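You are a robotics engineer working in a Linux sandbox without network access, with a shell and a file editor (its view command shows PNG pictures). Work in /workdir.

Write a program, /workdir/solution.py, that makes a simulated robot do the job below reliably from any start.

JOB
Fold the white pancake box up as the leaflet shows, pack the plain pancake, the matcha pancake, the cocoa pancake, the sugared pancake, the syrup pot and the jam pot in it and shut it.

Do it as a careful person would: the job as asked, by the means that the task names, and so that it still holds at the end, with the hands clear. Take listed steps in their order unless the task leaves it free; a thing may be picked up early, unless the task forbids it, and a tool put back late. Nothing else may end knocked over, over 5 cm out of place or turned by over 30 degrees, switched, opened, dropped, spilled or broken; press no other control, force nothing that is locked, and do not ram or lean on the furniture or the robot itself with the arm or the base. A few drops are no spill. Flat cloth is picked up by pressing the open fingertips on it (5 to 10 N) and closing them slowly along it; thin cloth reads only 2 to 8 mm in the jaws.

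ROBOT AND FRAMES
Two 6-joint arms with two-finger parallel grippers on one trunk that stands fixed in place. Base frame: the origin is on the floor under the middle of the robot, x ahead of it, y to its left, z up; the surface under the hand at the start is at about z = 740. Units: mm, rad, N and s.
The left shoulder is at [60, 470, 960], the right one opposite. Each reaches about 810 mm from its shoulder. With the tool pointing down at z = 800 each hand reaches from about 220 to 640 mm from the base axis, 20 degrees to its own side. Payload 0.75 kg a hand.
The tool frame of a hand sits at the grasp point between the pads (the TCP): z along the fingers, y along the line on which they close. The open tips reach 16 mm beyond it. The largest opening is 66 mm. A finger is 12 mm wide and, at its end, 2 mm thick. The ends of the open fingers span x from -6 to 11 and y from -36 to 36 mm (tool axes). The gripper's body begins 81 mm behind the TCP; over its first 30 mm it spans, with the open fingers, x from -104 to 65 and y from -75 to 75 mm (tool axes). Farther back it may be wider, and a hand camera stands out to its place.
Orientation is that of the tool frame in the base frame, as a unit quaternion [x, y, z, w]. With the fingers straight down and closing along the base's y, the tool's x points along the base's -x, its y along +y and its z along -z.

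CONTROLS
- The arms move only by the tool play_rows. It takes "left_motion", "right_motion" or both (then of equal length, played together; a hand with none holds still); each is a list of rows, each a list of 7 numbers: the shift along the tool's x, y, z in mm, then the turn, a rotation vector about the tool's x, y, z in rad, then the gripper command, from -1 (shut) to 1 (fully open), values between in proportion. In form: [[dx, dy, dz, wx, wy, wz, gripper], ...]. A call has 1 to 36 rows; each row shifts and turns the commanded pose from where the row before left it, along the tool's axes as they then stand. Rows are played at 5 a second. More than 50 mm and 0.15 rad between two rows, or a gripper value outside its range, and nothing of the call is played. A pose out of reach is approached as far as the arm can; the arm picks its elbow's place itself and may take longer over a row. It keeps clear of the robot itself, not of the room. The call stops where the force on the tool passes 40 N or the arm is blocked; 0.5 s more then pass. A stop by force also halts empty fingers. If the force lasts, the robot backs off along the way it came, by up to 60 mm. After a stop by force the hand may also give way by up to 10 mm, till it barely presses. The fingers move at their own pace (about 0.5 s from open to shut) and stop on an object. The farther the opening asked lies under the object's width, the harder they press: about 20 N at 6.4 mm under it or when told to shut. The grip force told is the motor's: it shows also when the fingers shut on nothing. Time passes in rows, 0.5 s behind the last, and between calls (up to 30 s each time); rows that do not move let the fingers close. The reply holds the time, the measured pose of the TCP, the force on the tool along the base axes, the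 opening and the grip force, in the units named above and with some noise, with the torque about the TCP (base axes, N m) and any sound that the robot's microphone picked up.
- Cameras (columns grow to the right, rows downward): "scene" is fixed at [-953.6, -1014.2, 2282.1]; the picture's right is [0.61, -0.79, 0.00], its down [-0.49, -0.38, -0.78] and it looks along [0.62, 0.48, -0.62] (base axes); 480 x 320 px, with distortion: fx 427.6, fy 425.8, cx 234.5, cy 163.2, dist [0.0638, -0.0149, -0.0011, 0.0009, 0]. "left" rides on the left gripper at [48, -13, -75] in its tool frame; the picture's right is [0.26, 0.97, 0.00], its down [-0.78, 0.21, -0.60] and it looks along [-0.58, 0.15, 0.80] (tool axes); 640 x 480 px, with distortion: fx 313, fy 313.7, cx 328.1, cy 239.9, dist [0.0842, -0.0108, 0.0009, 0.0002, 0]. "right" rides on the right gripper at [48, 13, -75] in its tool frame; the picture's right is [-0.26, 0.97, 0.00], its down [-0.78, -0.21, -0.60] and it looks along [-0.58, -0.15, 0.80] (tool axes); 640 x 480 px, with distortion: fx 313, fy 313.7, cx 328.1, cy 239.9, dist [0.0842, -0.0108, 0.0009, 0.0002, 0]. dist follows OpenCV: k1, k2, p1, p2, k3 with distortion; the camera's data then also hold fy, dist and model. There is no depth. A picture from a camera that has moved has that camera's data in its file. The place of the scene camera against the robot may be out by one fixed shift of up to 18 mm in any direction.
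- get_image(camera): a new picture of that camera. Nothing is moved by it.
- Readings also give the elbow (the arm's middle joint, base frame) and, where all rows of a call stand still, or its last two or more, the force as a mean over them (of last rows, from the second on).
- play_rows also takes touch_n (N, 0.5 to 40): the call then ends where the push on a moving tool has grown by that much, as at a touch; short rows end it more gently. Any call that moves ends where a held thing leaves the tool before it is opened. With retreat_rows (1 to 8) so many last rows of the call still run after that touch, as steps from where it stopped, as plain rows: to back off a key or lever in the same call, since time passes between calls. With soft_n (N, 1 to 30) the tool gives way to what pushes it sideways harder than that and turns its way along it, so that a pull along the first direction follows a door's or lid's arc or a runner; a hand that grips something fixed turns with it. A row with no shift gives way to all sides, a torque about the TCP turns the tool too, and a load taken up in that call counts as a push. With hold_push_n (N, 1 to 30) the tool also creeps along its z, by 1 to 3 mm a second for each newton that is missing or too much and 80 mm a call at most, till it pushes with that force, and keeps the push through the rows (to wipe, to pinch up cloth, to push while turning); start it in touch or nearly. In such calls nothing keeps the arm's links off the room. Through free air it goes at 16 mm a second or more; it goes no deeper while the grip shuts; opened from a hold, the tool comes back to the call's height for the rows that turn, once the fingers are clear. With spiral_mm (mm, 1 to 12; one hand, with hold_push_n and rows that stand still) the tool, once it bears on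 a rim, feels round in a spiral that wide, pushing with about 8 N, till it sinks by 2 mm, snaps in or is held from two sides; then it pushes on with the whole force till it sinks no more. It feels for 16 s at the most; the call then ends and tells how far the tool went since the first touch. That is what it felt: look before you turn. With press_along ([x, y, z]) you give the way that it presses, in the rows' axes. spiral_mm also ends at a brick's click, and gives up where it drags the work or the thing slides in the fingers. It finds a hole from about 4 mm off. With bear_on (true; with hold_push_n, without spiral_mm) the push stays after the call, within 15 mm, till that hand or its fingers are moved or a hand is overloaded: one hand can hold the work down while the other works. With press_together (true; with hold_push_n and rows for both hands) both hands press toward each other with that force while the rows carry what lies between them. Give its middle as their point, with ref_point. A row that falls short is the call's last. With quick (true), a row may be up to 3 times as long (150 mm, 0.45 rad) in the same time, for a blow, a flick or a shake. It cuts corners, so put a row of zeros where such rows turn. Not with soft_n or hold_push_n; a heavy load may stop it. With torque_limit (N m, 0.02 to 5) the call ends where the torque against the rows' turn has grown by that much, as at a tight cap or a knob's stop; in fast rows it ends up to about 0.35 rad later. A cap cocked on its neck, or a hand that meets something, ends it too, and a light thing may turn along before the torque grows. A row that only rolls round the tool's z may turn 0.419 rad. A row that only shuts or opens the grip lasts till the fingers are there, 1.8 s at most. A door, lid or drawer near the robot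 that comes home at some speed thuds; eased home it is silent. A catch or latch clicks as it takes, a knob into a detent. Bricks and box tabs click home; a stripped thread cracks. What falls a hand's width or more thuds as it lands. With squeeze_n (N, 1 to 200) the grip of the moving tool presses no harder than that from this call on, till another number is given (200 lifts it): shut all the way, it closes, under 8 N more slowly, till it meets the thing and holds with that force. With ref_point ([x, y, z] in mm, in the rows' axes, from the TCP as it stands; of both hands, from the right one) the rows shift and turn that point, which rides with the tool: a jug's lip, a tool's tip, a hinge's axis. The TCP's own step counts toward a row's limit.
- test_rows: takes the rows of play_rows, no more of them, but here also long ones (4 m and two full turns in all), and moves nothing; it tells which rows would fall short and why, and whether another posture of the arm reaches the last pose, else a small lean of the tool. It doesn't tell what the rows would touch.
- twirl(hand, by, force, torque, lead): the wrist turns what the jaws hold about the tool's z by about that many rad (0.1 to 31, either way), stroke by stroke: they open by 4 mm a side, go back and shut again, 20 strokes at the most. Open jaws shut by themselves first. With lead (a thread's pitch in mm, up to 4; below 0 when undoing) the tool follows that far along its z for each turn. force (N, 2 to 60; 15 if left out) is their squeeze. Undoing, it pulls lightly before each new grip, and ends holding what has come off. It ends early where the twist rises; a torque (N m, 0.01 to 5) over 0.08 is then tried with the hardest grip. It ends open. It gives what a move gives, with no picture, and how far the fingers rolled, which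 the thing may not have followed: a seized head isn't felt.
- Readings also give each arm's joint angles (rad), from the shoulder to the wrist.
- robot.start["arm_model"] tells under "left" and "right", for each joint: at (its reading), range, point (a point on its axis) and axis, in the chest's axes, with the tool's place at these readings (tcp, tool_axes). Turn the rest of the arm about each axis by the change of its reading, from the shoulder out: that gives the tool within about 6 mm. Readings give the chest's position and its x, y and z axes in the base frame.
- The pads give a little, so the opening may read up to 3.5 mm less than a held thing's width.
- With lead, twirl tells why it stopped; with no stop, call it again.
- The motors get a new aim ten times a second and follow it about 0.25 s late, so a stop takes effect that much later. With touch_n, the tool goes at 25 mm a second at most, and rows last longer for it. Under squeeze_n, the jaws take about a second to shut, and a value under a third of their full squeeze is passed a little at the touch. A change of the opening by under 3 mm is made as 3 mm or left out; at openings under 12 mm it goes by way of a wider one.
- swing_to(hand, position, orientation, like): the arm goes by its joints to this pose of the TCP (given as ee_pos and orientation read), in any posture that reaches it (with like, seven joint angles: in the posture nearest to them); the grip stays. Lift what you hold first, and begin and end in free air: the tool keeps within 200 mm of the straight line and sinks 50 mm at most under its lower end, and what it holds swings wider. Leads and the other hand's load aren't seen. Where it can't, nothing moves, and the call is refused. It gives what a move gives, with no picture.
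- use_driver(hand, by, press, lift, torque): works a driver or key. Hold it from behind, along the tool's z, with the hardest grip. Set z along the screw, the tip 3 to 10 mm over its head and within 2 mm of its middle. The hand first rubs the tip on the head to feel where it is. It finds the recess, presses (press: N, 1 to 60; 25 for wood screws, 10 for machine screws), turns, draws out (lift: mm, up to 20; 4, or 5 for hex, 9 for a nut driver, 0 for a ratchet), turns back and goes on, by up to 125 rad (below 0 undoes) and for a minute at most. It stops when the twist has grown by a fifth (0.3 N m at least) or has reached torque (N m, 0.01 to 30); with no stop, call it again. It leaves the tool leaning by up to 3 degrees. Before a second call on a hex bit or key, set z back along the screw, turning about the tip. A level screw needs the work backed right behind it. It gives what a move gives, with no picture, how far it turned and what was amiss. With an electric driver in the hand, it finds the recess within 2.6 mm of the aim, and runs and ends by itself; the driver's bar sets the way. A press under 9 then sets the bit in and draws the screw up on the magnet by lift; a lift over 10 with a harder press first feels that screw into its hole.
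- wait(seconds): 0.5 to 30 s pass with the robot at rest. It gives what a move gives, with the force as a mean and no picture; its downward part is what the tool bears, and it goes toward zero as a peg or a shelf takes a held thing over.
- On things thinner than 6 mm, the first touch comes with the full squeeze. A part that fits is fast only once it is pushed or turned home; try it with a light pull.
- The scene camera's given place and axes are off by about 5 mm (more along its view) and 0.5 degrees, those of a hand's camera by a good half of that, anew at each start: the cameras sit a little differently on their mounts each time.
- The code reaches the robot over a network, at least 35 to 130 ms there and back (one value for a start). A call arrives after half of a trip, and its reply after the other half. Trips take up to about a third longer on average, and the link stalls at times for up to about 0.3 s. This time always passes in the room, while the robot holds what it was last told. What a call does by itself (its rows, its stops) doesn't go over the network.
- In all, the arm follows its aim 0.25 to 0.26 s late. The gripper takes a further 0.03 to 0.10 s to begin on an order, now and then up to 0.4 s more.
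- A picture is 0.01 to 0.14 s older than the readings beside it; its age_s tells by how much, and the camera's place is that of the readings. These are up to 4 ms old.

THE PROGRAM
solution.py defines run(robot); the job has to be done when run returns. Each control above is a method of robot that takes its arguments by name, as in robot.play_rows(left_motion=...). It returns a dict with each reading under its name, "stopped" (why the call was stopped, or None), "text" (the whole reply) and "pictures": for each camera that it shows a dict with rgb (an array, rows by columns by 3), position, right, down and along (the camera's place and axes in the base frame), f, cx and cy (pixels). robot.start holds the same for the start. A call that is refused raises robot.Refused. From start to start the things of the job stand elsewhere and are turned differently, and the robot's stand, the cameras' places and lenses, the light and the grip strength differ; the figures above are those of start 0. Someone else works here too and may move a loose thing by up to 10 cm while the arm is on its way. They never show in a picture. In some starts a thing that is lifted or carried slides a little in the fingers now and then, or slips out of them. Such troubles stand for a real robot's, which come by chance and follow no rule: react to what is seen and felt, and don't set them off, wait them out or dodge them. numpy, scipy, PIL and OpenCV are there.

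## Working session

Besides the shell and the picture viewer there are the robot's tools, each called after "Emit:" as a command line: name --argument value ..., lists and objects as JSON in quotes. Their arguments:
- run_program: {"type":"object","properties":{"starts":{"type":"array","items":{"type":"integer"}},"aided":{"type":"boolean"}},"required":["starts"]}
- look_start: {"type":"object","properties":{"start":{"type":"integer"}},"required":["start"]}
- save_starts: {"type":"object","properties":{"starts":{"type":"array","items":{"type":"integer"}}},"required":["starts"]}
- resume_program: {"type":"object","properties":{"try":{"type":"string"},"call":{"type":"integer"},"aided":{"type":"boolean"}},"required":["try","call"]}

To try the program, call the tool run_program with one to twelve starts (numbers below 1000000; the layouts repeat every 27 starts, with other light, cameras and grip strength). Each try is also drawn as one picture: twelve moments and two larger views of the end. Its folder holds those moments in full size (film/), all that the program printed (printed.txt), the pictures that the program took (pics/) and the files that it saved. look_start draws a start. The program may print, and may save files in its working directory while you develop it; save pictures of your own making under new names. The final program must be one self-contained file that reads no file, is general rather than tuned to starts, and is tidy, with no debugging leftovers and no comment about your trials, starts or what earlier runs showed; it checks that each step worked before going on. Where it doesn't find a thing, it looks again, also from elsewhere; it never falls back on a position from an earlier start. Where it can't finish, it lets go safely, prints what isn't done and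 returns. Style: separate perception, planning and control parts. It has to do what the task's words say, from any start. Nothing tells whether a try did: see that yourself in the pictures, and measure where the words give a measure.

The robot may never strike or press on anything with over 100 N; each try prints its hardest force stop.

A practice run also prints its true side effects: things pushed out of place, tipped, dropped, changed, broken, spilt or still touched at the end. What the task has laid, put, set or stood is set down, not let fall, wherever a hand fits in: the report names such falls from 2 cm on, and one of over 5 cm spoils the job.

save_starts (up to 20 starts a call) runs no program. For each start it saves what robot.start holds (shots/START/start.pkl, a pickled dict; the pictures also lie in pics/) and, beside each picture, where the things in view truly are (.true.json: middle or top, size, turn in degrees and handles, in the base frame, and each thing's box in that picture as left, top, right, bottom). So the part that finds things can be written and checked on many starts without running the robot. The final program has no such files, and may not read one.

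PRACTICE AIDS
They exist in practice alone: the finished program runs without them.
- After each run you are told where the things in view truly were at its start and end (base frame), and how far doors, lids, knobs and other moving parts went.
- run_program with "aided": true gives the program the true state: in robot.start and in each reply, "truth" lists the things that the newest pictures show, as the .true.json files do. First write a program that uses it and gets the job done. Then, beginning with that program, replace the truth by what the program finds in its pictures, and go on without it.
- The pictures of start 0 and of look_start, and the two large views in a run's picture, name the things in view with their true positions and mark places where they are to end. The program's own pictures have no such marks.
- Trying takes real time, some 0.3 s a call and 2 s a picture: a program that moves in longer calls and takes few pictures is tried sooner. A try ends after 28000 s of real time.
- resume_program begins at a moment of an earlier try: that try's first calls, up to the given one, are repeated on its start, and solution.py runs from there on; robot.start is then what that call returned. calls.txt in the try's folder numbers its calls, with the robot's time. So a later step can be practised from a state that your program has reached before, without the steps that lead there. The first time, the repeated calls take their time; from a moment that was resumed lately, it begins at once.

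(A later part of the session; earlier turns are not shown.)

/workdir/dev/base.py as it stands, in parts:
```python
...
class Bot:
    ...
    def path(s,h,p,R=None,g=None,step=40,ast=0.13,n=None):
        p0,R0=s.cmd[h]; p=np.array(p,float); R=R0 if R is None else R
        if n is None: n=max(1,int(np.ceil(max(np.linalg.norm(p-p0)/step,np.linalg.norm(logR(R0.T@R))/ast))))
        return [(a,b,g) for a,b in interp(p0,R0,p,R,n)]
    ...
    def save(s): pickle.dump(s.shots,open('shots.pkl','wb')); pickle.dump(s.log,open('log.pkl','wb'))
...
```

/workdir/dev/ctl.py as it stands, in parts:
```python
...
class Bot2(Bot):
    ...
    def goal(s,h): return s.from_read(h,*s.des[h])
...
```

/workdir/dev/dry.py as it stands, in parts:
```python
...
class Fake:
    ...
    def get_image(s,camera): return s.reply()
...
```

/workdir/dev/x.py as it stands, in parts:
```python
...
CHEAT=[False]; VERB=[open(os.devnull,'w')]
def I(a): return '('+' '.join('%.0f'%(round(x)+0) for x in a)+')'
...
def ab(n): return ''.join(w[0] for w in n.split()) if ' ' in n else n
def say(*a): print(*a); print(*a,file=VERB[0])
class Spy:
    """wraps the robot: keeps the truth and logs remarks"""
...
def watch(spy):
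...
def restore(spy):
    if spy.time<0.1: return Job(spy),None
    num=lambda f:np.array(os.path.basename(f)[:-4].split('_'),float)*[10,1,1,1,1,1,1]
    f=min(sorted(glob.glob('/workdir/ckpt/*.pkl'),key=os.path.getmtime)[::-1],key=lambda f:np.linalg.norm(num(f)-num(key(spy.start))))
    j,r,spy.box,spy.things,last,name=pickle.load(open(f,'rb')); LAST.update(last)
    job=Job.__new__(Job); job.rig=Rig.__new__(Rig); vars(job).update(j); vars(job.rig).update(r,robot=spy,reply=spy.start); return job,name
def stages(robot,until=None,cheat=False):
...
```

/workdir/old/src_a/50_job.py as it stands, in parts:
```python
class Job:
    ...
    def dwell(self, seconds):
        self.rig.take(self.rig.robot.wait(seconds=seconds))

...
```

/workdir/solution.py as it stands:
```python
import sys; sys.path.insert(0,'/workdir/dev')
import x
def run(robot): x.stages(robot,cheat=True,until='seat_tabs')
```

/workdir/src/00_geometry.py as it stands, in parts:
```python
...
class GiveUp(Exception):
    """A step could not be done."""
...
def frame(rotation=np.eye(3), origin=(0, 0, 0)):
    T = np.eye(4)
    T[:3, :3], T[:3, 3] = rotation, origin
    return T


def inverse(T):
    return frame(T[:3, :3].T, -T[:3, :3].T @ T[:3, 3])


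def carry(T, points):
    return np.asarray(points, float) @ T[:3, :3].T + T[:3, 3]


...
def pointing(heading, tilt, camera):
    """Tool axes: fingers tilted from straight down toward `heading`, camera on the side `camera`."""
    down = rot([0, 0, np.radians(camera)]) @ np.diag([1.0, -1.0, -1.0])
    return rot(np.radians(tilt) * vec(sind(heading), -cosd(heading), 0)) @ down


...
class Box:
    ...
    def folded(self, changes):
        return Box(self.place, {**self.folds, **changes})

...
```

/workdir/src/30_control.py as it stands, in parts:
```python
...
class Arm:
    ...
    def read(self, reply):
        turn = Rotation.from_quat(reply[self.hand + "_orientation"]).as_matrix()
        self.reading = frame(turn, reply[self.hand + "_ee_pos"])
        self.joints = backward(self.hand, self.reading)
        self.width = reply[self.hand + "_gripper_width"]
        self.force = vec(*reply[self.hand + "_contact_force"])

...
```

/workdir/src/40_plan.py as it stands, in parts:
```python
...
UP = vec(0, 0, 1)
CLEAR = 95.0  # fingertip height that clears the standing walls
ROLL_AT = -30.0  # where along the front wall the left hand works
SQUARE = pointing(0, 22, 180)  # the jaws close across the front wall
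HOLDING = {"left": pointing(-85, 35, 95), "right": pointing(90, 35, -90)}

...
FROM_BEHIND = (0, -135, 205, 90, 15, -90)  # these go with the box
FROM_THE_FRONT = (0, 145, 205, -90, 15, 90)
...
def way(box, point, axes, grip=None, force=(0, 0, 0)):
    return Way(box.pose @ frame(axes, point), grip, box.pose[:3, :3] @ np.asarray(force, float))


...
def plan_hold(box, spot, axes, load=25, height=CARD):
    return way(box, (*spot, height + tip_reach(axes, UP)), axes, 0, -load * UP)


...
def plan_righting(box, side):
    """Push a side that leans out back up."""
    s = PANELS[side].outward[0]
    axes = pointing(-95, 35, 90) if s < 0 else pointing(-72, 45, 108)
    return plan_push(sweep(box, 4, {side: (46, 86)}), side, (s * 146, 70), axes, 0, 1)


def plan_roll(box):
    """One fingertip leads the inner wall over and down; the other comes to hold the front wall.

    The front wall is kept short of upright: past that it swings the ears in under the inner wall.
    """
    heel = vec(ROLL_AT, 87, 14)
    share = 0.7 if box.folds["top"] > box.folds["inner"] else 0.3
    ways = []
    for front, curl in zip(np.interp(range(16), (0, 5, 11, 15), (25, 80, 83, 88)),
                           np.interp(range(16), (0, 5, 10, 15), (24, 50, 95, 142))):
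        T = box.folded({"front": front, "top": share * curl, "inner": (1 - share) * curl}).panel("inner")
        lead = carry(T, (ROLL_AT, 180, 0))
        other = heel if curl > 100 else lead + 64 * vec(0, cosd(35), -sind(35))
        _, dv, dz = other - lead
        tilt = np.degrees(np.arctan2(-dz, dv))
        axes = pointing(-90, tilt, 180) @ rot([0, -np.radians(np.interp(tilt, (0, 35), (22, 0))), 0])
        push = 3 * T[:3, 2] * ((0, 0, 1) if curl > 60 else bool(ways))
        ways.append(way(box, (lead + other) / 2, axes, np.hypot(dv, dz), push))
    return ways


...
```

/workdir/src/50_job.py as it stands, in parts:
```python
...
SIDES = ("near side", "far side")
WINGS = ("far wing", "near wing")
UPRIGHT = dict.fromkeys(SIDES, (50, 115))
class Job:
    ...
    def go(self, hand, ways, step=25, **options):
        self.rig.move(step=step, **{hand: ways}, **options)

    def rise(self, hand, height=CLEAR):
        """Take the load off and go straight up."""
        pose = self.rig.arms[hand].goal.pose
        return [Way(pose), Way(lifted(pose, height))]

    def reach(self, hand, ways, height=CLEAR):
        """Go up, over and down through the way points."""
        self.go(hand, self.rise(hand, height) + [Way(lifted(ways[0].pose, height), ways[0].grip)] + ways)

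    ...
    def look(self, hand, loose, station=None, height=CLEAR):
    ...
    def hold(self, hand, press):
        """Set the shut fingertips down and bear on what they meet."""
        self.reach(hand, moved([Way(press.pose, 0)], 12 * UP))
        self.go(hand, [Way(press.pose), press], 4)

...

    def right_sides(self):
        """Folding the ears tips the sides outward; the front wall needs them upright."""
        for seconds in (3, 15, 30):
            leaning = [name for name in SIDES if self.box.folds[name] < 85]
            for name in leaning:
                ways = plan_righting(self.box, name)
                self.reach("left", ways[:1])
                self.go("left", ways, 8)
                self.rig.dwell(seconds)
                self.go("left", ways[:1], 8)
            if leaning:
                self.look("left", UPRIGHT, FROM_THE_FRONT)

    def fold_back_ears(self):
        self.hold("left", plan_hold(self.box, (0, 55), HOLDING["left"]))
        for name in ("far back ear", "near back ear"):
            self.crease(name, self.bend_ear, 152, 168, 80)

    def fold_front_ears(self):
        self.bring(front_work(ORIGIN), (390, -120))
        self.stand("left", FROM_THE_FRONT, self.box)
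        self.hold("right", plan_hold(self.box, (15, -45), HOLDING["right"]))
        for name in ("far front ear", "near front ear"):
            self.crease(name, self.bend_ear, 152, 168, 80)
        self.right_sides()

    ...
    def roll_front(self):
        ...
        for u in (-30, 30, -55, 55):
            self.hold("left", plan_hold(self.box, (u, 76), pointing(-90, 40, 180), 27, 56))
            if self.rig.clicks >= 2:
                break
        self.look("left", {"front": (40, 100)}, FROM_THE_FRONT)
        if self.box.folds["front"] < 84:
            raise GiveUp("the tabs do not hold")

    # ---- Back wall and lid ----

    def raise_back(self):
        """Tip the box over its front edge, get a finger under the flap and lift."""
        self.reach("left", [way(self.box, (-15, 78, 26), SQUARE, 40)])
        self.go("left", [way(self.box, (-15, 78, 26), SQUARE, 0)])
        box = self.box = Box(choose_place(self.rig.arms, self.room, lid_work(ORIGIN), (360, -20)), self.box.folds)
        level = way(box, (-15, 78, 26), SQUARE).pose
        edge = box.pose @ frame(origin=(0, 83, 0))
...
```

```bash
cd /workdir; grep -h -B14 -A3 "click" runs/043_start5/log.txt | cut -c1-200 | head -60; echo; grep -h -B12 -A2 "click" runs/041_start5/log.txt | cut -c1-200 | head -40; grep -n -A28 "def raise_front\|def front_wall\|def pry_front" old/src_a/50_job.py | head -70
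```

```text
 r [ 14. -38.   6.] e [-0.  -1.1  0.4] F [ 3.  3. 16.] w0 [ 397 -130    2] front 90 top 80 inner 99 ns 89 nfe 90 nbe 87 fs 89 fbe 89
   ! heard: click, click
hold l [-30.  76.  57.] e [-1.4  1.  -0.4] F [ 0. -2. 26.] w0 [ 396 -130    2] tilt 1 front 89 top 88 inner 91 back -1 ns 89 nfe 90 nbe 87 fs 89 fbe 89
CKPT seat 324.4
land r [  -0. -324.    7.] e [-0.2  0.7  2.3] F [-5. -1. 10.] w39 [ 396 -129    2] tilt 1 front 89 top 89 inner 90 back -1? ns 89 nfe 90 fs 89

 l [-2. 71. 95.] e [0.3 0.1 4.2] F [  4. -11.  -0.] w66 [ 397 -130    2] front 90 top 80 inner 99 ns 89 nfe 90 nbe 87 fs 89 ffe 90 fbe 89
 r [ 14. -38.   6.] e [ 1.  -0.3  2.4] F [ 1. -1.  0.] w0 [ 397 -130    2] front 90 top 80 inner 99 ns 89 nfe 90 nbe 87 fs 89 ffe 90 fbe 89
 r [ 14. -38.   6.] e [ 0.  -1.   0.3] F [ 4.  2. 19.] w0 [ 397 -130    2] front 90 top 80 inner 99 ns 89 nfe 90 nbe 87 fs 89 ffe 90 fbe 89
   ! heard: click, click
press l [-0. 77. 57.] e [-0.6 -0.6 -0.1] F [  5. -11.  26.] w0 [ 396 -130    2] tilt 1 front 90 top 91 inner 88 back -1 ns 89 nfe 90 nbe 87 ffe 90 fbe 89
right_grasp_force: 25.9
78:    def raise_front(self):
79-        plan = plan_pry(sweep(self.box, 9, {"top": (0, 20, 40, 60), "inner": (0, 14, 14, 14)}), "inner", (20, 192.6), pointing(-90, 25, 180), 8, 3, 28)
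80-        self.pry("left", "right", plan)
81-        stages = sweep(self.box, 10, {"front": np.linspace(0, 92, 10), "top": [5] + 9 * [40], "inner": [0] + 9 * [7]})
82-        ways = plan_push(stages, "inner", (20, 178), pointing(-90, 35, 180), 40, 2)
83-        self.go("left", [plan[0][-1]] + ways[:5], 10); self.note("left", "40")
84-        self.go("left", ways[5:], 10); self.note("left", "92"); self.pic("left")
85-        self.go("left", [Way(w.pose) for w in ways[:2:-1]] + [way(self.box, (20, 215, 60), pointing(-90, 35, 180))], 15); self.note("left", "back")
86-
87-    def roll_front(self):
88-        rising, tucking = plan_roll(self.box, 0)
89-        self.go("left", rising[:6], 15); self.note("left", "up")
90-        self.go("left", rising[6:] + tucking, 10); self.note("left", "tuck")
91-        low = way(self.box, (0, 66, 8), pointing(0, 22, 180), 36)
92-        self.go("left", [low._replace(force=-5 * UP)] * 2 + [low], 6); self.note("left", "low")
93-        pinch = way(self.box, (0, 77, 8), pointing(0, 22, 180), 0)
94-        self.go("left", [pinch] * 3, 6); self.note("left", "pinch")
95-        self.dwell(5); self.note("left", "wait"); self.pic("left")
96-        self.go("left", [pinch._replace(force=12 * UP)]); self.note("left", "lift")
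97-        self.go("left", [pinch._replace(force=-20 * UP)]); self.note("left", "push")
98-        self.go("left", [pinch, low._replace(grip=66)] + [low._replace(grip=66)] * 2); self.note("left", "open")
99-        self.go("left", self.rise("left")); self.note("left", "free")
100-
101-    def seat_tabs(self):
102-        self.go("right", self.rise("right") + [way(self.box, (0, -150, CLEAR), pointing(90, 25, -90))])
103-        self.hold_front()
104-
105-    def shift(self, place):
106-        axes = pointing(0, 22, 180)
```

```bash
cd /workdir; python3 - <<'E'
p='src/50_job.py'; s=open(p).read()
a=s.index("    def right_sides"); b=s.index("    def fold_back_ears")
s=s[:a]+'''    def right_sides(self):
        """Folding the ears tips the sides outward; the front wall needs them upright."""
        for name in SIDES:
            ways = plan_righting(self.box, name)
            self.reach("left", ways[:1])
            self.go("left", ways + 3 * ways[-1:] + ways[:1], 8)
        self.look("left", UPRIGHT, FROM_THE_FRONT)

'''+s[b:]
a=s.index("    def roll_front"); b=s.index("    # ---- Back wall and lid")
s=s[:a]+'''    def roll_front(self):
        ways = plan_roll(self.box)
        low, pinch = way(self.box, (ROLL_AT, 66, 8), SQUARE, 36), way(self.box, (ROLL_AT, 77, 8), SQUARE, 0)
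        self.reach("left", [way(self.box, (ROLL_AT, 215, 60), pointing(-90, 35, 180), 40)], 130)
        self.go("left", ways[:6], 15)
        self.go("left", ways[6:11], 10)
        self.go("left", ways[11:], 10)
        for _ in range(3):
            self.go("left", 2 * [low._replace(force=-5 * UP)] + [low], 6)
            self.go("left", 3 * [pinch], 6)
            if self.rig.arms["left"].width > 10:
                self.rig.dwell(5)
                self.go("left", [pinch._replace(force=12 * UP)])
                self.go("left", [pinch._replace(force=-20 * UP)])
            if self.rig.arms["left"].width < 12:
                self.box = self.box.folded({"front": 90, "top": 90, "inner": 90})
                return
        raise GiveUp("the inner wall does not go down")

    def seat_tabs(self):
        """One hand keeps the two walls together, the other one presses on their ridge."""
        pinch = Way(self.rig.arms["left"].goal.pose, 0)
        self.go("left", [pinch], squeeze=6)
        for load in (25, 29, 32):
            self.hold("right", plan_hold(self.box, (65, 77), pointing(100, 50, 190), load, 57))
            self.go("left", 3 * [pinch._replace(grip=18)])
            if self.rig.clicks >= 2:
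                break
            self.go("right", self.rise("right"))
            self.go("left", 6 * [pinch])
        else:
            raise GiveUp("the tabs do not click")
        self.go("right", self.rise("right") + [way(self.box, (0, -150, CLEAR), pointing(90, 45, 180))])
        self.go("left", [pinch._replace(grip=36)], squeeze=200)
        self.box = self.box.folded({name: 90 for name in PANELS if name.endswith((" side", " ear"))})
        self.look("left", {"front": (40, 100)}, FROM_THE_FRONT)
        if self.box.folds["front"] < 84:
            raise GiveUp("the tabs do not hold")

'''+s[b:]
open(p,'w').write(s)
p='src/40_plan.py'; s=open(p).read()
s=s.replace('''    share = 0.7 if box.folds["top"] > box.folds["inner"] else 0.3\n''','').replace('"top": share * curl, "inner": (1 - share) * curl','"top": curl / 2, "inner": curl / 2')
open(p,'w').write(s)
E
sed -i "s/until='seat_tabs'/until='fold_flap'/" solution.py
```

```text
(no output)
```

Emit:
resume_program --try "059_start8" --call 168 --aided true

```text
start 8: the program ran to its end; ended at 696 s after 32 calls; force stops 0; side effects: pancake box is still touched; pancake box front is still touched; pancake box roll is still touched; pancake box inner is still touched; pancake box left side is still touched; picture: runs/060_start8/film.png
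truly, at the start (base frame, mm): white pancake box middle [459.0, -165.0, 741.0], turned -170.0 degrees; plain pancake middle [581.0, 218.0, 756.0], turned -111.0 degrees; white pancake box inside top [460.0, -167.0, 743.0], turned -170.0 degrees; matcha pancake middle [612.0, 298.0, 756.0], turned -31.0 degrees; cocoa pancake middle [497.0, 251.0, 756.0], turned 49.0 degrees; sugared pancake middle [528.0, 331.0, 756.0], turned 129.0 degrees; syrup pot middle [413.0, 283.0, 756.0], turned 69.0 degrees; jam pot middle [444.0, 364.0, 756.0], turned 69.0 degrees; steel tray middle [511.0, 292.0, 746.0], turned 69.0 degrees; white pancake box right front ear middle [315.0, -81.0, 741.0], turned to -0.0 degrees (shut 90.0, open 0.0); white pancake box right side middle [333.0, -187.0, 741.0], turned to 0.0 degrees (shut 90.0, open 0.0); white pancake box wall top middle [436.0, -29.0, 741.0], turned to -0.0 degrees (shut 90.0, open 0.0); white pancake box inner wall middle [431.0, 0.0, 741.0], turned to -0.0 degrees (shut 90.0, open 0.0); white pancake box front wall middle [441.0, -59.0, 741.0], turned to -0.0 degrees (shut 90.0, open 0.0); white pancake box right back ear middle [352.0, -293.0, 741.0], turned to 0.0 degrees (shut 90.0, open 0.0); white pancake box left front ear middle [567.0, -37.0, 741.0], turned to -0.0 degrees (shut 90.0, open 0.0)
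truly, at the end (base frame, mm): white pancake box middle [394.0, -123.0, 757.0], turned -179.0 degrees; plain pancake middle [581.0, 218.0, 756.0], turned -111.0 degrees; matcha pancake middle [612.0, 298.0, 756.0], turned -31.0 degrees; cocoa pancake middle [497.0, 251.0, 756.0], turned 49.0 degrees; sugared pancake middle [528.0, 331.0, 756.0], turned 129.0 degrees; syrup pot middle [413.0, 283.0, 756.0], turned 69.0 degrees; jam pot middle [444.0, 364.0, 756.0], turned 69.0 degrees; white pancake box front wall middle [389.0, -42.0, 783.0], turned to 90.0 degrees (shut 90.0, open 0.0); white pancake box inner wall middle [389.0, -48.0, 785.0], turned to 102.1 degrees (shut 90.0, open 0.0); white pancake box wall top middle [385.0, -45.0, 810.0], turned to 78.2 degrees (shut 90.0, open 0.0); white pancake box left side middle [491.0, -121.0, 799.0], turned to 88.7 degrees (shut 90.0, open 0.0); white pancake box left back ear middle [463.0, -201.0, 795.0], turned to 87.5 degrees (shut 90.0, open 0.0); white pancake box right back ear middle [319.0, -203.0, 773.0], turned to 88.7 degrees (shut 90.0, open 0.0); white pancake box back wall middle [396.0, -231.0, 757.0], turned to 0.2 degrees (shut 90.0, open 0.0); white pancake box lid middle [398.0, -334.0, 757.0], turned to -0.1 degrees (shut 90.0, open 0.0); white pancake box left lid wing middle [514.0, -336.0, 775.0], turned to 0.3 degrees (shut 90.0, open 0.0)
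truly, parts that move: white pancake box right front ear turns from 90 (shut) to 0 (open) degrees: -0 at the start, -0.6 to 147.4 on the way, 89.6 at the end; white pancake box right side turns from 90 (shut) to 0 (open) degrees: 0 at the start, 0 to 91.9 on the way, 88.7 at the end; white pancake box wall top turns from 90 (shut) to 0 (open) degrees: -0 at the start, -0.1 to 78.2 on the way, 78.2 at the end; white pancake box inner wall turns from 90 (shut) to 0 (open) degrees: -0 at the start, -0 to 123.7 on the way, 102.1 at the end; white pancake box front wall turns from 90 (shut) to 0 (open) degrees: -0 at the start, -0 to 91 on the way, 90 at the end; white pancake box right back ear turns from 90 (shut) to 0 (open) degrees: 0 at the start, 0 to 89.1 on the way, 88.7 at the end; white pancake box left front ear turns from 90 (shut) to 0 (open) degrees: -0 at the start, -0.7 to 149.2 on the way, 89.9 at the end; white pancake box left side turns from 90 (shut) to 0 (open) degrees: 74.9 at the start, 74.9 to 91.9 on the way, 88.7 at the end
```

```bash
cd /workdir; dev/lg 1; dev/vb 'seat_tabs\|roll_front\|hold' 1 40
```

```text
== 060_start8
   ! 638 stopped in row 8 (left hand): the held thing left the tool; the commanded pose is now the measured one
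GIVEUP the tabs do not click
roll_front/181
630 roll_front:209 l (-30 219 60) e(1 3 -1) F(-2 2 0) w39 (387 -120 0) front 34 top 12 inner 13 ns 83 nfe 88 fs 83 ffe 89
633 roll_front:210 l (-29 96 73) e(-2 1 -1) F(0 0 0) w64 (387 -120 0) front 87 top 18 inner 19 ns 83 nfe 89 fs 83 ffe 89
635 roll_front:211 l (-28 76 44) e(-1 -1 4) F(0 -1 4) w64 (387 -120 0) front 91 top 43 inner 37 ns 83 nfe 95 fs 83 ffe 95
641 roll_front:212 l (-28 73 21) e(0 -2 5) F(0 0 4) w39 (387 -120 0) front 88 top 53 inner 82 ns 85 nfe 90 fs 85 ffe 90
644 roll_front:214 l (-28 70 8) e(-1 -1 0) F(1 -2 -1) w37 (387 -120 0) front 88 top 48 inner 98 ns 86 nfe 89 fs 86 ffe 89
646 roll_front:215 l (-29 76 8) e(-1 -2 -3) F(6 -15 -1) w26 (386 -115 -1) front 90 top 42 inner 116 ns 87 nfe 90 fs 87 ffe 90
653 roll_front:218 l (-31 76 8) e(2 3 -1) F(-5 12 0) w13 (388 -116 -1) front 90 top 50 inner 124 ns 87 nfe 90 fs 87 ffe 90
655 roll_front:219 l (-33 77 8) e(3 5 -3) F(6 -5 12) w8 (389 -117 -2) front 90 top 58 inner 121 ns 88 nfe 90 fs 88 ffe 90
CKPT roll_front 656.2
658 seat_tabs:228 l (-33 77 8) e(3 5 -1) F(-2 10 -1) w9 (389 -117 -2) tilt 1 front 90 top 59 inner 120 ns 88 nfe 90 fs 88 ffe 90
663 hold:56 r (64 83 71) e(-1 0 -4) F(-3 0 0) w0 (388 -120 -1) tilt 1 front 90 top 60 inner 120 ns 88 nfe 90 fs 88 ffe 90
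666 hold:57 r (65 84 59) e(1 2 1) F(6 7 21) w0 (387 -121 -1) tilt 1 front 90 top 61 inner 118 ns 88 nfe 90 fs 88 ffe 90
667 seat_tabs:231 l (-31 81 8) e(0 0 1) F(0 1 -1) w18 (388 -121 -1) front 90 top 64 inner 110 ns 88 nfe 90 fs 88 ffe 90
670 seat_tabs:234 r (64 82 95) e(0 1 -3) F(-2 -1 -1) w0 (387 -118 -2) front 90 top 58 inner 111 ns 88 nfe 90 fs 88 ffe 90
672 seat_tabs:235 l (-31 82 8) e(0 -1 2) F(0 0 1) w9 (388 -122 -1) front 90 top 60 inner 120 ns 88 nfe 90 fs 88 ffe 90
674 hold:56 r (64 85 71) e(1 2 1) F(-1 0 -1) w0 (388 -122 -1) front 90 top 60 inner 120 ns 88 nfe 90 fs 88 ffe 90
677 hold:57 r (64 85 59) e(1 1 0) F(10 8 24) w0 (388 -122 -1) front 90 top 62 inner 118 ns 88 nfe 90 fs 88 ffe 90
679 seat_tabs:231 l (-31 82 8) e(0 -1 2) F(-2 3 -1) w18 (388 -122 -1) front 90 top 67 inner 107 ns 88 nfe 90 fs 88 ffe 90
681 seat_tabs:234 r (64 83 95) e(-1 2 -2) F(4 1 0) w0 (388 -120 -1) tilt 2 front 89 top 63 inner 107 ns 88 nfe 90 fs 88 ffe 90
684 seat_tabs:235 l (-30 83 8) e(0 -1 1) F(0 1 0) w9 (388 -122 0) tilt 1 front 90 top 63 inner 117 ns 88 nfe 90 fs 88 ffe 90
686 hold:56 r (65 84 71) e(0 0 0) F(-1 0 0) w0 (388 -122 0) tilt 1 front 90 top 63 inner 117 ns 88 nfe 90 fs 88 ffe 90
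689 hold:57 r (65 85 59) e(0 0 -1) F(7 6 23) w0 (387 -122 -1) front 90 top 72 inner 108 ns 88 nfe 90 fs 88 ffe 90
690 seat_tabs:231 l (-30 83 8) e(0 -1 1) F(0 1 -1) w18 (387 -122 -1) front 90 top 75 inner 104 ns 89 nfe 90 fs 89 ffe 90
693 seat_tabs:234 r (61 85 95) e(-5 0 -15) F(3 3 -7) w0 (394 -124 1) tilt 8 front 90 top 78 inner 101 ns 89 nfe 90 fs 89 ffe 90
696 seat_tabs:235 l (-34 85 8) e(3 -3 7) F(1 2 3) w9 (394 -123 1) tilt 9 front 90 top 78 inner 102 ns 89 nfe 90 fs 89 ffe 90
```

```bash
cd /workdir; ls runs/060_start8/film runs/060_start8/pics | tail -22; cat dev/mont.py
```

```text
runs/060_start8/film:
00_343s.png
01_362s.png
02_403s.png
03_427s.png
04_451s.png
05_481s.png
06_547s.png
07_587s.png
08_619s.png
09_652s.png
10_696s.png
11_696s.png

runs/060_start8/pics:
246_left.json
246_left.png
247_right.json
247_right.png
248_scene.json
248_scene.png
import sys,glob
from PIL import Image, ImageDraw
def mont(files,out='/tmp/a.png',cols=3,w=520):
    ims=[Image.open(f).convert('RGB') for f in files]; h=w*3//4
    W=Image.new('RGB',(cols*w,((len(ims)+cols-1)//cols)*h))
    for i,(im,f) in enumerate(zip(ims,files)):
        im=im.resize((w,int(w*im.height/im.width)),Image.LANCZOS); ImageDraw.Draw(im).text((4,4),f.split('/')[-1],fill=(255,255,0))
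        W.paste(im,((i%cols)*w,(i//cols)*h))
    W.save(out)
if __name__=='__main__':
    mont(sys.argv[3:],cols=int(sys.argv[1]),w=int(sys.argv[2]))
```

View /workdir/runs/060_start8/film.png

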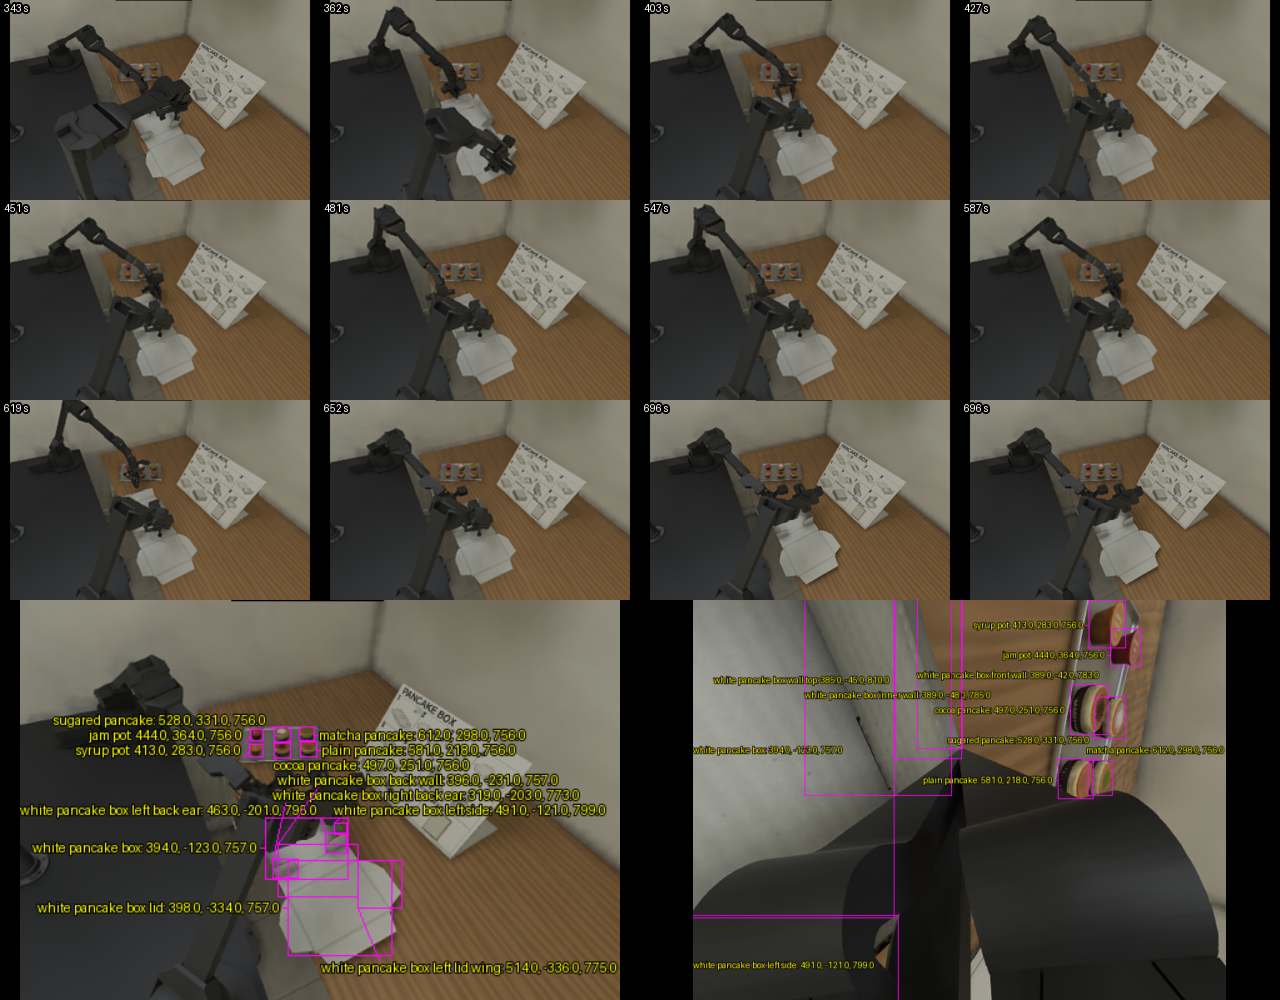

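```bash
cd /workdir; python3 - <<'E'
from PIL import Image
a=Image.open('runs/060_start8/pics/246_left.png').convert('RGB'); b=Image.open('runs/060_start8/film/11_696s.png').convert('RGB'); print(b.size)
w,h=b.size; b=b.crop((int(w*.3),int(h*.33),int(w*.7),int(h*.78))).resize((640,480),Image.LANCZOS).point(lambda v:min(255,int(255*(v/255)**0.6)))
W=Image.new('RGB',(1280,480)); W.paste(a,(0,0)); W.paste(b,(640,0)); W.save('/tmp/a.png')
E
```

```text
(640, 400)
```

View /tmp/a.png

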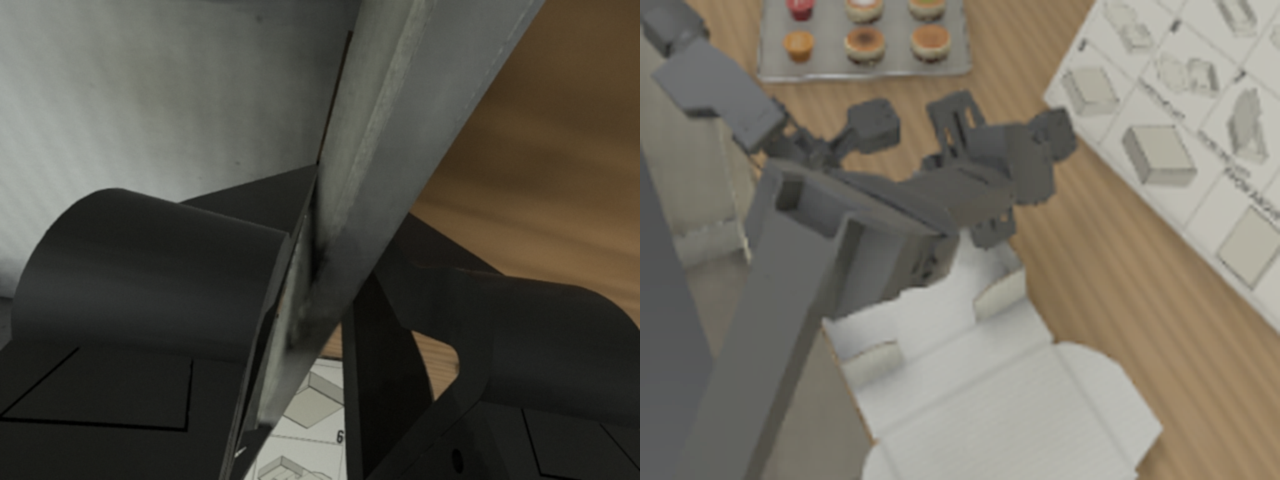

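```bash
cd /workdir; cat >> dev/x.py <<'E'
def play(robot,fn,cheat=False):
    sys.stdout=open('log.txt','w',buffering=1); VERB[0]=open('verb.txt','w',buffering=1); spy=Spy(robot); watch(spy); job,at=restore(spy); CHEAT[0]=cheat
    def note(tag,*names):
        B=inverse(spy.box.pose)
        say(tag,*[h[0]+I(carry(B,a.tip[:3,3]))+'F'+I(B[:3,:3]@a.force)+'w%.1f'%a.width for h,a in job.rig.arms.items()],I(spy.box.place),'tilt %s'%spy.tilt if spy.tilt else '',*['%s %.1f'%(ab(n),spy.box.folds[n]) for n in names])
    try: fn(job,note)
    except GiveUp as e: say('GIVEUP',e)
    except Exception: say(traceback.format_exc()[-900:])
    for c in ('left','right','scene'): spy.get_image(camera=c)
E
cat > solution.py <<'E'
import sys; sys.path.insert(0,'/workdir/dev')
from x import *
def fn(job,note):
    n=lambda t:note(t,'front','top','inner','far side')
    P=job.rig.arms['left'].goal.pose; n('start')
    job.go('left',3*[Way(P,12)]); n('w12')
    job.rig.dwell(3); n('wait')
    job.go('left',3*[Way(P,15.5)]); n('w15')
    job.go('left',3*[Way(P,12)]); n('w12')
    for sq in (10,14):
        H=frame(origin=(0,0,18))@P
        job.go('left',[Way(H,12)],6); n('up')
        job.go('left',6*[Way(H,0)],squeeze=sq); n('shut')
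        job.go('left',[Way(H,0,-15*UP),Way(frame(origin=(0,0,6))@P,0,-20*UP)],3); n('slid')
        job.go('left',[Way(job.rig.arms['left'].tip,0)]); 
        job.go('left',3*[job.rig.arms['left'].goal._replace(grip=12)]); n('w12')
    job.go('left',[Way(P,12)],6); n('down')
    job.hold('right',plan_hold(job.box,(40,74),pointing(135,35,225),20,57)); n('R20')
    job.go('left',6*[Way(P,0)],squeeze=5); n('shut5')
    job.go('left',3*[Way(P,12)]); n('w12')
    job.go('right',[job.rig.arms['right'].goal._replace(force=-30*UP)],4); n('R30')
    job.go('left',6*[Way(P,0)],squeeze=9); n('shut9')
    job.go('left',3*[Way(P,12)]); n('w12')
    job.go('left',3*[Way(P,20)]); n('w20')
def run(robot): play(robot,fn)
E
```

```text
(no output)
```

Emit:
resume_program --try "060_start8" --call 181 --aided true

```text
start 8: the program ran to its end; ended at 713 s after 33 calls; force stops 0; side effects: pancake box roll is still touched; picture: runs/061_start8/film.png
truly, at the start (base frame, mm): white pancake box middle [459.0, -165.0, 741.0], turned -170.0 degrees; plain pancake middle [581.0, 218.0, 756.0], turned -111.0 degrees; white pancake box inside top [460.0, -167.0, 743.0], turned -170.0 degrees; matcha pancake middle [612.0, 298.0, 756.0], turned -31.0 degrees; cocoa pancake middle [497.0, 251.0, 756.0], turned 49.0 degrees; sugared pancake middle [528.0, 331.0, 756.0], turned 129.0 degrees; syrup pot middle [413.0, 283.0, 756.0], turned 69.0 degrees; jam pot middle [444.0, 364.0, 756.0], turned 69.0 degrees; steel tray middle [511.0, 292.0, 746.0], turned 69.0 degrees; white pancake box right front ear middle [315.0, -81.0, 741.0], turned to -0.0 degrees (shut 90.0, open 0.0); white pancake box right side middle [333.0, -187.0, 741.0], turned to 0.0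 degrees (shut 90.0, open 0.0); white pancake box wall top middle [436.0, -29.0, 741.0], turned to -0.0 degrees (shut 90.0, open 0.0); white pancake box inner wall middle [431.0, 0.0, 741.0], turned to -0.0 degrees (shut 90.0, open 0.0); white pancake box front wall middle [441.0, -59.0, 741.0], turned to -0.0 degrees (shut 90.0, open 0.0); white pancake box right back ear middle [352.0, -293.0, 741.0], turned to 0.0 degrees (shut 90.0, open 0.0); white pancake box left front ear middle [567.0, -37.0, 741.0], turned to -0.0 degrees (shut 90.0, open 0.0)
truly, at the end (base frame, mm): white pancake box middle [390.0, -120.0, 741.0], turned 179.0 degrees; plain pancake middle [581.0, 218.0, 756.0], turned -111.0 degrees; white pancake box inside top [390.0, -122.0, 743.0], turned 179.0 degrees; matcha pancake middle [612.0, 298.0, 756.0], turned -31.0 degrees; cocoa pancake middle [497.0, 251.0, 756.0], turned 49.0 degrees; sugared pancake middle [528.0, 331.0, 756.0], turned 129.0 degrees; syrup pot middle [413.0, 283.0, 756.0], turned 69.0 degrees; jam pot middle [444.0, 364.0, 756.0], turned 69.0 degrees; white pancake box right front ear middle [318.0, -41.0, 769.0], turned to 90.1 degrees (shut 90.0, open 0.0); white pancake box front wall middle [391.0, -39.0, 768.0], turned to 90.5 degrees (shut 90.0, open 0.0); white pancake box inner wall middle [391.0, -46.0, 771.0], turned to 108.8 degrees (shut 90.0, open 0.0); white pancake box wall top middle [391.0, -43.0, 796.0], turned to 69.0 degrees (shut 90.0, open 0.0); white pancake box right side middle [287.0, -119.0, 768.0], turned to 88.3 degrees (shut 90.0, open 0.0); white pancake box left side middle [492.0, -122.0, 768.0], turned to 88.3 degrees (shut 90.0, open 0.0); white pancake box left back ear middle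 [462.0, -201.0, 769.0], turned to 87.7 degrees (shut 90.0, open 0.0); white pancake box right back ear middle [316.0, -198.0, 769.0], turned to 88.8 degrees (shut 90.0, open 0.0)
truly, parts that move: white pancake box right front ear turns from 90 (shut) to 0 (open) degrees: -0 at the start, -0 to 95 on the way, 90.1 at the end; white pancake box right side turns from 90 (shut) to 0 (open) degrees: 0 at the start, 0 to 88.3 on the way, 88.3 at the end; white pancake box wall top turns from 90 (shut) to 0 (open) degrees: -0 at the start, -0 to 69 on the way, 69 at the end; white pancake box inner wall turns from 90 (shut) to 0 (open) degrees: -0 at the start, -0 to 123.7 on the way, 108.8 at the end; white pancake box front wall turns from 90 (shut) to 0 (open) degrees: -0 at the start, -0 to 91 on the way, 90.5 at the end; white pancake box right back ear turns from 90 (shut) to 0 (open) degrees: 0 at the start, 0 to 88.9 on the way, 88.8 at the end; white pancake box left front ear turns from 90 (shut) to 0 (open) degrees: -0 at the start, -0 to 94.1 on the way, 90.1 at the end; white pancake box back wall turns from 90 (shut) to 0 (open) degrees: 0 at the start, 0 to 0.5 on the way, -0 at the end
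```

```bash
cd /workdir; dev/lg 1
```

```text
== 061_start8
start l(-30 82 5)F(7 -5 14)w8.4 r(18 -41 6)F(-4 -2 23)w0.0 (389 -117 -2)  front 90.5 top 58.8 inner 120.6 fs 87.7
w12 l(-32 81 8)F(-3 8 0)w12.4 r(17 -41 6)F(-4 -5 27)w0.0 (389 -118 -1)  front 90.4 top 55.9 inner 119.9 fs 87.7
wait l(-33 81 8)F(-1 0 2)w11.9 r(16 -41 6)F(-3 -3 25)w0.0 (390 -118 -1)  front 90.4 top 55.9 inner 120.2 fs 87.7
w15 l(-33 80 9)F(-1 2 0)w16.2 r(16 -41 6)F(-3 -2 25)w0.0 (390 -118 -1)  front 90.1 top 53.0 inner 119.0 fs 87.7
   ! 666 stopped in row 5 (left hand): the held thing left the tool; the commanded pose is now the measured one
w12 l(-33 80 9)F(1 -1 0)w13.0 r(17 -41 6)F(-1 -2 21)w0.0 (390 -118 -1)  front 90.4 top 54.9 inner 119.9 fs 87.7
   ! 670 stopped in row 6 (left hand): the held thing left the tool; the commanded pose is now the measured one
up l(-35 80 18)F(1 -1 -5)w12.7 r(17 -42 6)F(-1 0 20)w0.0 (390 -117 -1)  front 90.3 top 54.0 inner 120.1 fs 87.7
shut l(-35 82 18)F(1 0 -3)w8.6 r(17 -40 6)F(-2 -1 23)w0.0 (390 -118 -1)  front 90.5 top 58.8 inner 120.5 fs 87.7
slid l(-35 83 6)F(4 -9 13)w8.9 r(17 -40 6)F(-2 0 22)w0.0 (390 -118 -1)  front 90.5 top 60.4 inner 119.1 fs 87.7
w12 l(-35 83 6)F(1 -6 -2)w12.2 r(17 -40 6)F(-2 -1 23)w0.0 (390 -118 -1)  front 90.4 top 59.1 inner 118.7 fs 87.7
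up l(-35 81 16)F(1 -3 -5)w12.7 r(17 -40 6)F(-2 0 24)w0.0 (390 -118 -1)  front 90.3 top 54.9 inner 119.4 fs 87.7
shut l(-35 83 16)F(0 -1 -6)w8.4 r(17 -40 6)F(-2 -1 25)w0.0 (390 -118 -1)  front 90.5 top 59.0 inner 120.4 fs 87.7
slid l(-34 82 13)F(-2 3 18)w8.4 r(17 -40 6)F(0 1 22)w0.0 (390 -118 -1)  front 90.5 top 60.4 inner 119.1 fs 87.7
w12 l(-35 83 13)F(2 -5 -1)w13.0 r(17 -40 6)F(-1 -1 24)w0.0 (390 -118 -1)  front 90.3 top 58.4 inner 118.5 fs 87.7
down l(-33 80 11)F(-3 6 2)w12.7 r(17 -41 6)F(-1 0 23)w0.0 (390 -118 -1)  front 90.4 top 55.0 inner 119.5 fs 87.7
   ! 693 stopped in row 7 (left hand): the held thing left the tool; the commanded pose is now the measured one
R20 l(-35 81 11)F(-2 0 0)w11.1 r(40 80 59)F(6 5 18)w0.0 (390 -120 -1)  front 90.4 top 68.9 inner 108.6 fs 88.3
shut5 l(-35 81 11)F(-2 2 0)w10.8 r(40 80 59)F(8 6 17)w0.0 (390 -120 -1)  front 90.5 top 68.7 inner 109.0 fs 88.3
w12 l(-35 80 11)F(-2 3 0)w11.9 r(40 80 59)F(8 6 18)w0.0 (390 -120 -1)  front 90.5 top 68.8 inner 108.9 fs 88.3
R30 l(-35 80 11)F(-2 2 -1)w11.9 r(40 80 59)F(11 8 26)w0.0 (390 -120 -1)  front 90.5 top 69.0 inner 108.6 fs 88.3
shut9 l(-35 80 11)F(-2 2 0)w10.5 r(40 80 59)F(11 7 27)w0.0 (390 -120 -1)  front 90.5 top 68.9 inner 108.8 fs 88.3
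w12 l(-35 80 11)F(-3 4 0)w10.5 r(40 80 59)F(10 7 26)w0.0 (390 -120 -1)  front 90.5 top 68.9 inner 108.9 fs 88.3
w20 l(-35 80 11)F(-2 2 0)w20.5 r(39 80 59)F(9 7 26)w0.0 (390 -120 -1)  front 90.5 top 69.0 inner 108.8 fs 88.3
```

```bash
cd /workdir; python3 - <<'E'
p='src/50_job.py'; s=open(p).read()
a=s.index("    def seat_tabs"); b=s.index("    # ---- Back wall and lid")
s=s[:a]+'''    def seat_tabs(self):
        """One hand presses on the ridge of the double wall; the other one pinches the tabs over their slots."""
        pinch = Way(self.rig.arms["left"].goal.pose, 0)
        self.go("left", 3 * [pinch._replace(grip=12)])
        self.look("right", {}, FROM_BEHIND)
        press = plan_hold(self.box, (40, 77), ON_THE_RIDGE, 20, 56)
        self.hold("right", press)
        for load in (26, 29, 32, 32):
            if self.rig.clicks >= 2:
                break
            self.go("right", [press._replace(force=-10 * UP)])
            self.go("left", 5 * [pinch], squeeze=200)
            self.go("left", 2 * [pinch], squeeze=6)
            self.go("right", [press._replace(force=-load * UP)])
            self.go("left", 3 * [pinch._replace(grip=13)])
        if self.rig.clicks < 2:
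            raise GiveUp("the tabs do not click")
        self.go("left", 2 * [pinch._replace(grip=36)], squeeze=200)
        self.look("right", {"front": (40, 100)}, FROM_BEHIND)
        if self.box.folds["front"] < 80:
            raise GiveUp("the tabs do not hold")

'''+s[b:]
s=s.replace('''self.box = self.box.folded({"front": 90, "top": 90, "inner": 90})
                return''','''self.box = self.box.folded(dict.fromkeys((*SIDES, *FRONT_EARS, "front", "top", "inner"), 89))
                return''')
s=s.replace('WINGS = (','BACK_EARS = ("far back ear", "near back ear")\nFRONT_EARS = ("far front ear", "near front ear")\nWINGS = (').replace('in ("far back ear", "near back ear"):','in BACK_EARS:').replace('in ("far front ear", "near front ear"):','in FRONT_EARS:')
open(p,'w').write(s)
p='src/40_plan.py'; s=open(p).read()
s=s.replace('HOLDING = {','ON_THE_RIDGE = pointing(135, 35, 225)\nHOLDING = {')
open(p,'w').write(s)
E
cat > dev/stub <<'E'
#!/bin/sh
# stub [until] [cheat]
printf "import sys; sys.path.insert(0,'/workdir/dev')\nimport x\ndef run(robot): x.stages(robot,cheat=${2:-False},until='$1')\n" > /workdir/solution.py
E
chmod +x dev/stub; dev/stub end True
```

```text
(no output)
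```

Emit:
resume_program --try "060_start8" --call 181 --aided true

```text
start 8: the program ran to its end; ended at 826 s after 51 calls; force stops 0; side effects: pancake box front is still touched; pancake box inner is still touched; picture: runs/062_start8/film.png
truly, at the start (base frame, mm): white pancake box middle [459.0, -165.0, 741.0], turned -170.0 degrees; plain pancake middle [581.0, 218.0, 756.0], turned -111.0 degrees; white pancake box inside top [460.0, -167.0, 743.0], turned -170.0 degrees; matcha pancake middle [612.0, 298.0, 756.0], turned -31.0 degrees; cocoa pancake middle [497.0, 251.0, 756.0], turned 49.0 degrees; sugared pancake middle [528.0, 331.0, 756.0], turned 129.0 degrees; syrup pot middle [413.0, 283.0, 756.0], turned 69.0 degrees; jam pot middle [444.0, 364.0, 756.0], turned 69.0 degrees; steel tray middle [511.0, 292.0, 746.0], turned 69.0 degrees; white pancake box right front ear middle [315.0, -81.0, 741.0], turned to -0.0 degrees (shut 90.0, open 0.0); white pancake box right side middle [333.0, -187.0, 741.0], turned to 0.0 degrees (shut 90.0, open 0.0); white pancake box wall top middle [436.0, -29.0, 741.0], turned to -0.0 degrees (shut 90.0, open 0.0); white pancake box inner wall middle [431.0, 0.0, 741.0], turned to -0.0 degrees (shut 90.0, open 0.0); white pancake box front wall middle [441.0, -59.0, 741.0], turned to -0.0 degrees (shut 90.0, open 0.0); white pancake box right back ear middle [352.0, -293.0, 741.0], turned to 0.0 degrees (shut 90.0, open 0.0); white pancake box left front ear middle [567.0, -37.0, 741.0], turned to -0.0 degrees (shut 90.0, open 0.0)
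truly, at the end (base frame, mm): white pancake box middle [366.0, -35.0, 741.0], turned 179.0 degrees; plain pancake middle [581.0, 218.0, 756.0], turned -111.0 degrees; white pancake box inside top [366.0, -37.0, 743.0], turned 179.0 degrees; matcha pancake middle [612.0, 298.0, 756.0], turned -31.0 degrees; cocoa pancake middle [497.0, 251.0, 756.0], turned 49.0 degrees; sugared pancake middle [528.0, 331.0, 756.0], turned 129.0 degrees; syrup pot middle [413.0, 283.0, 756.0], turned 69.0 degrees; jam pot middle [444.0, 364.0, 756.0], turned 69.0 degrees; white pancake box wall top middle [367.0, 43.0, 795.0], turned to 80.0 degrees (shut 90.0, open 0.0); white pancake box inner wall middle [367.0, 40.0, 770.0], turned to 100.4 degrees (shut 90.0, open 0.0); white pancake box front wall middle [367.0, 46.0, 768.0], turned to 90.0 degrees (shut 90.0, open 0.0); white pancake box left front ear middle [440.0, 42.0, 769.0], turned to 89.6 degrees (shut 90.0, open 0.0); white pancake box right side middle [264.0, -34.0, 768.0], turned to 88.9 degrees (shut 90.0, open 0.0); white pancake box left side middle [468.0, -37.0, 768.0], turned to 88.9 degrees (shut 90.0, open 0.0); white pancake box right back ear middle [293.0, -113.0, 769.0], turned to 89.0 degrees (shut 90.0, open 0.0); white pancake box left back ear middle [438.0, -115.0, 769.0], turned to 87.9 degrees (shut 90.0, open 0.0)
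truly, parts that move: white pancake box right front ear turns from 90 (shut) to 0 (open) degrees: -0 at the start, -0 to 90 on the way, 89.6 at the end; white pancake box right side turns from 90 (shut) to 0 (open) degrees: 0 at the start, 0 to 88.9 on the way, 88.9 at the end; white pancake box wall top turns from 90 (shut) to 0 (open) degrees: -0 at the start, -0 to 81.7 on the way, 80 at the end; white pancake box inner wall turns from 90 (shut) to 0 (open) degrees: -0 at the start, -0 to 120.6 on the way, 100.4 at the end; white pancake box front wall turns from 90 (shut) to 0 (open) degrees: -0 at the start, -0 to 90.5 on the way, 90 at the end; white pancake box right back ear turns from 90 (shut) to 0 (open) degrees: 0 at the start, 0 to 89.1 on the way, 89 at the end; white pancake box left front ear turns from 90 (shut) to 0 (open) degrees: -0 at the start, -0 to 90 on the way, 89.6 at the end; white pancake box back wall turns from 90 (shut) to 0 (open) degrees: 0 at the start, 0 to 0.1 on the way, 0.1 at the end
```

```bash
cd /workdir; dev/lg 1; dev/vb 'seat_tabs\|hold' 1 16
```

```text
== 062_start8
 662 r (390 -115 0) d(1 3 1) s0.6
   ! 685 heard: click, click
 691 r (388 -119 2) d(-1 3 1) s0.6 front 90/90
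 place (368 -36 0) spare 2 edge 300.0
 747 r (362 -35 0) d(-3 3 1) s0.6 back 53/44? lid 3/17? flap 15/2?
 786 r (364 -33 0) d(-3 3 1) s0.6 back 45/48? lid 4/4? flap 14/1? fw 80/87?
   ~ turn:278 right j2 40 j3 71 j4 52 j5 20..69 j6 169
   ~ turn:280 right j2 27 j3 97 j4 52 j5 20..45 j6 169
 821 r (364 -33 0) d(-2 2 1) s0.6 back 40/54? lid -4/-15? flap -50/-10? fw 83/87?
   ~ turn:276 right j2 15 j3 84 j4 155 j5 32..87 j6 177
   ! 825 right hand out of reach: row 18 (row 18: joint 6 at its end (1 is at the shoulder); short by 22.0 mm and 0.0 rad)
GIVEUP a pose is out of reach
seat_tabs/200 raise_back/213
659 seat_tabs:230 l (-33 77 8) e(1 3 1) F(-2 7 0) w13 (389 -117 -2) front 90 top 56 inner 120 ns 88 nfe 90
666 hold:58 r (39 82 69) e(-1 1 -3) F(2 3 0) w0 (389 -119 -1) front 90 top 55 inner 120 ns 88 nfe 90 fs 88 ffe 90
668 hold:59 r (42 82 57) e(1 0 3) F(7 4 19) w0 (387 -120 0) front 90 top 58 inner 118 ns 88 nfe 90 fs 88 ffe 90
670 seat_tabs:237 r (42 82 57) e(1 1 3) F(-2 -2 10) w0 (387 -120 0) front 90 top 58 inner 118 ns 88 nfe 90 fs 88 ffe 90
672 seat_tabs:238 l (-30 82 8) e(-3 -1 1) F(-2 6 0) w8 (388 -121 0) front 90 top 60 inner 120 ns 88 nfe 90 fs 88 ffe 90
673 seat_tabs:239 l (-30 82 8) e(-3 0 1) F(-2 5 -1) w9 (388 -121 0) front 90 top 60 inner 119 ns 88 nfe 90 fs 88 ffe 90
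675 seat_tabs:240 r (41 83 57) e(1 -1 2) F(8 4 24) w0 (388 -121 0) front 90 top 61 inner 118 ns 88 nfe 90 fs 88 ffe 90
677 seat_tabs:241 l (-30 82 8) e(-3 -1 1) F(-3 4 -1) w13 (388 -121 0) front 90 top 69 inner 108 ns 88 nfe 90 fs 88 ffe 90
678 seat_tabs:237 r (41 83 57) e(1 0 2) F(-7 -5 8) w0 (388 -121 0) front 90 top 68 inner 108 ns 88 nfe 90 fs 88 ffe 90
680 seat_tabs:238 l (-29 84 8) e(-3 -1 1) F(-2 2 0) w8 (389 -122 1) front 90 top 70 inner 110 ns 88 nfe 90 fs 88 ffe 90
682 seat_tabs:239 l (-29 84 8) e(-3 -1 1) F(-2 2 0) w9 (389 -122 1) front 90 top 70 inner 110 ns 88 nfe 90 fs 88 ffe 90
683 seat_tabs:240 r (42 83 57) e(1 -1 1) F(3 2 25) w0 (389 -122 1) front 90 top 71 inner 109 ns 88 nfe 90 fs 88 ffe 90
685 seat_tabs:241 l (-29 84 8) e(-3 -2 2) F(-4 5 -2) w13 (389 -122 1) front 90 top 81 inner 98 ns 89 nfe 90 fs 89 ffe 90
687 seat_tabs:244 l (-29 84 8) e(-3 -2 2) F(1 -3 -1) w36 (389 -122 1) front 90 top 82 inner 98 ns 89 nfe 90 fs 89 ffe 90
CKPT seat_tabs 692.1
```

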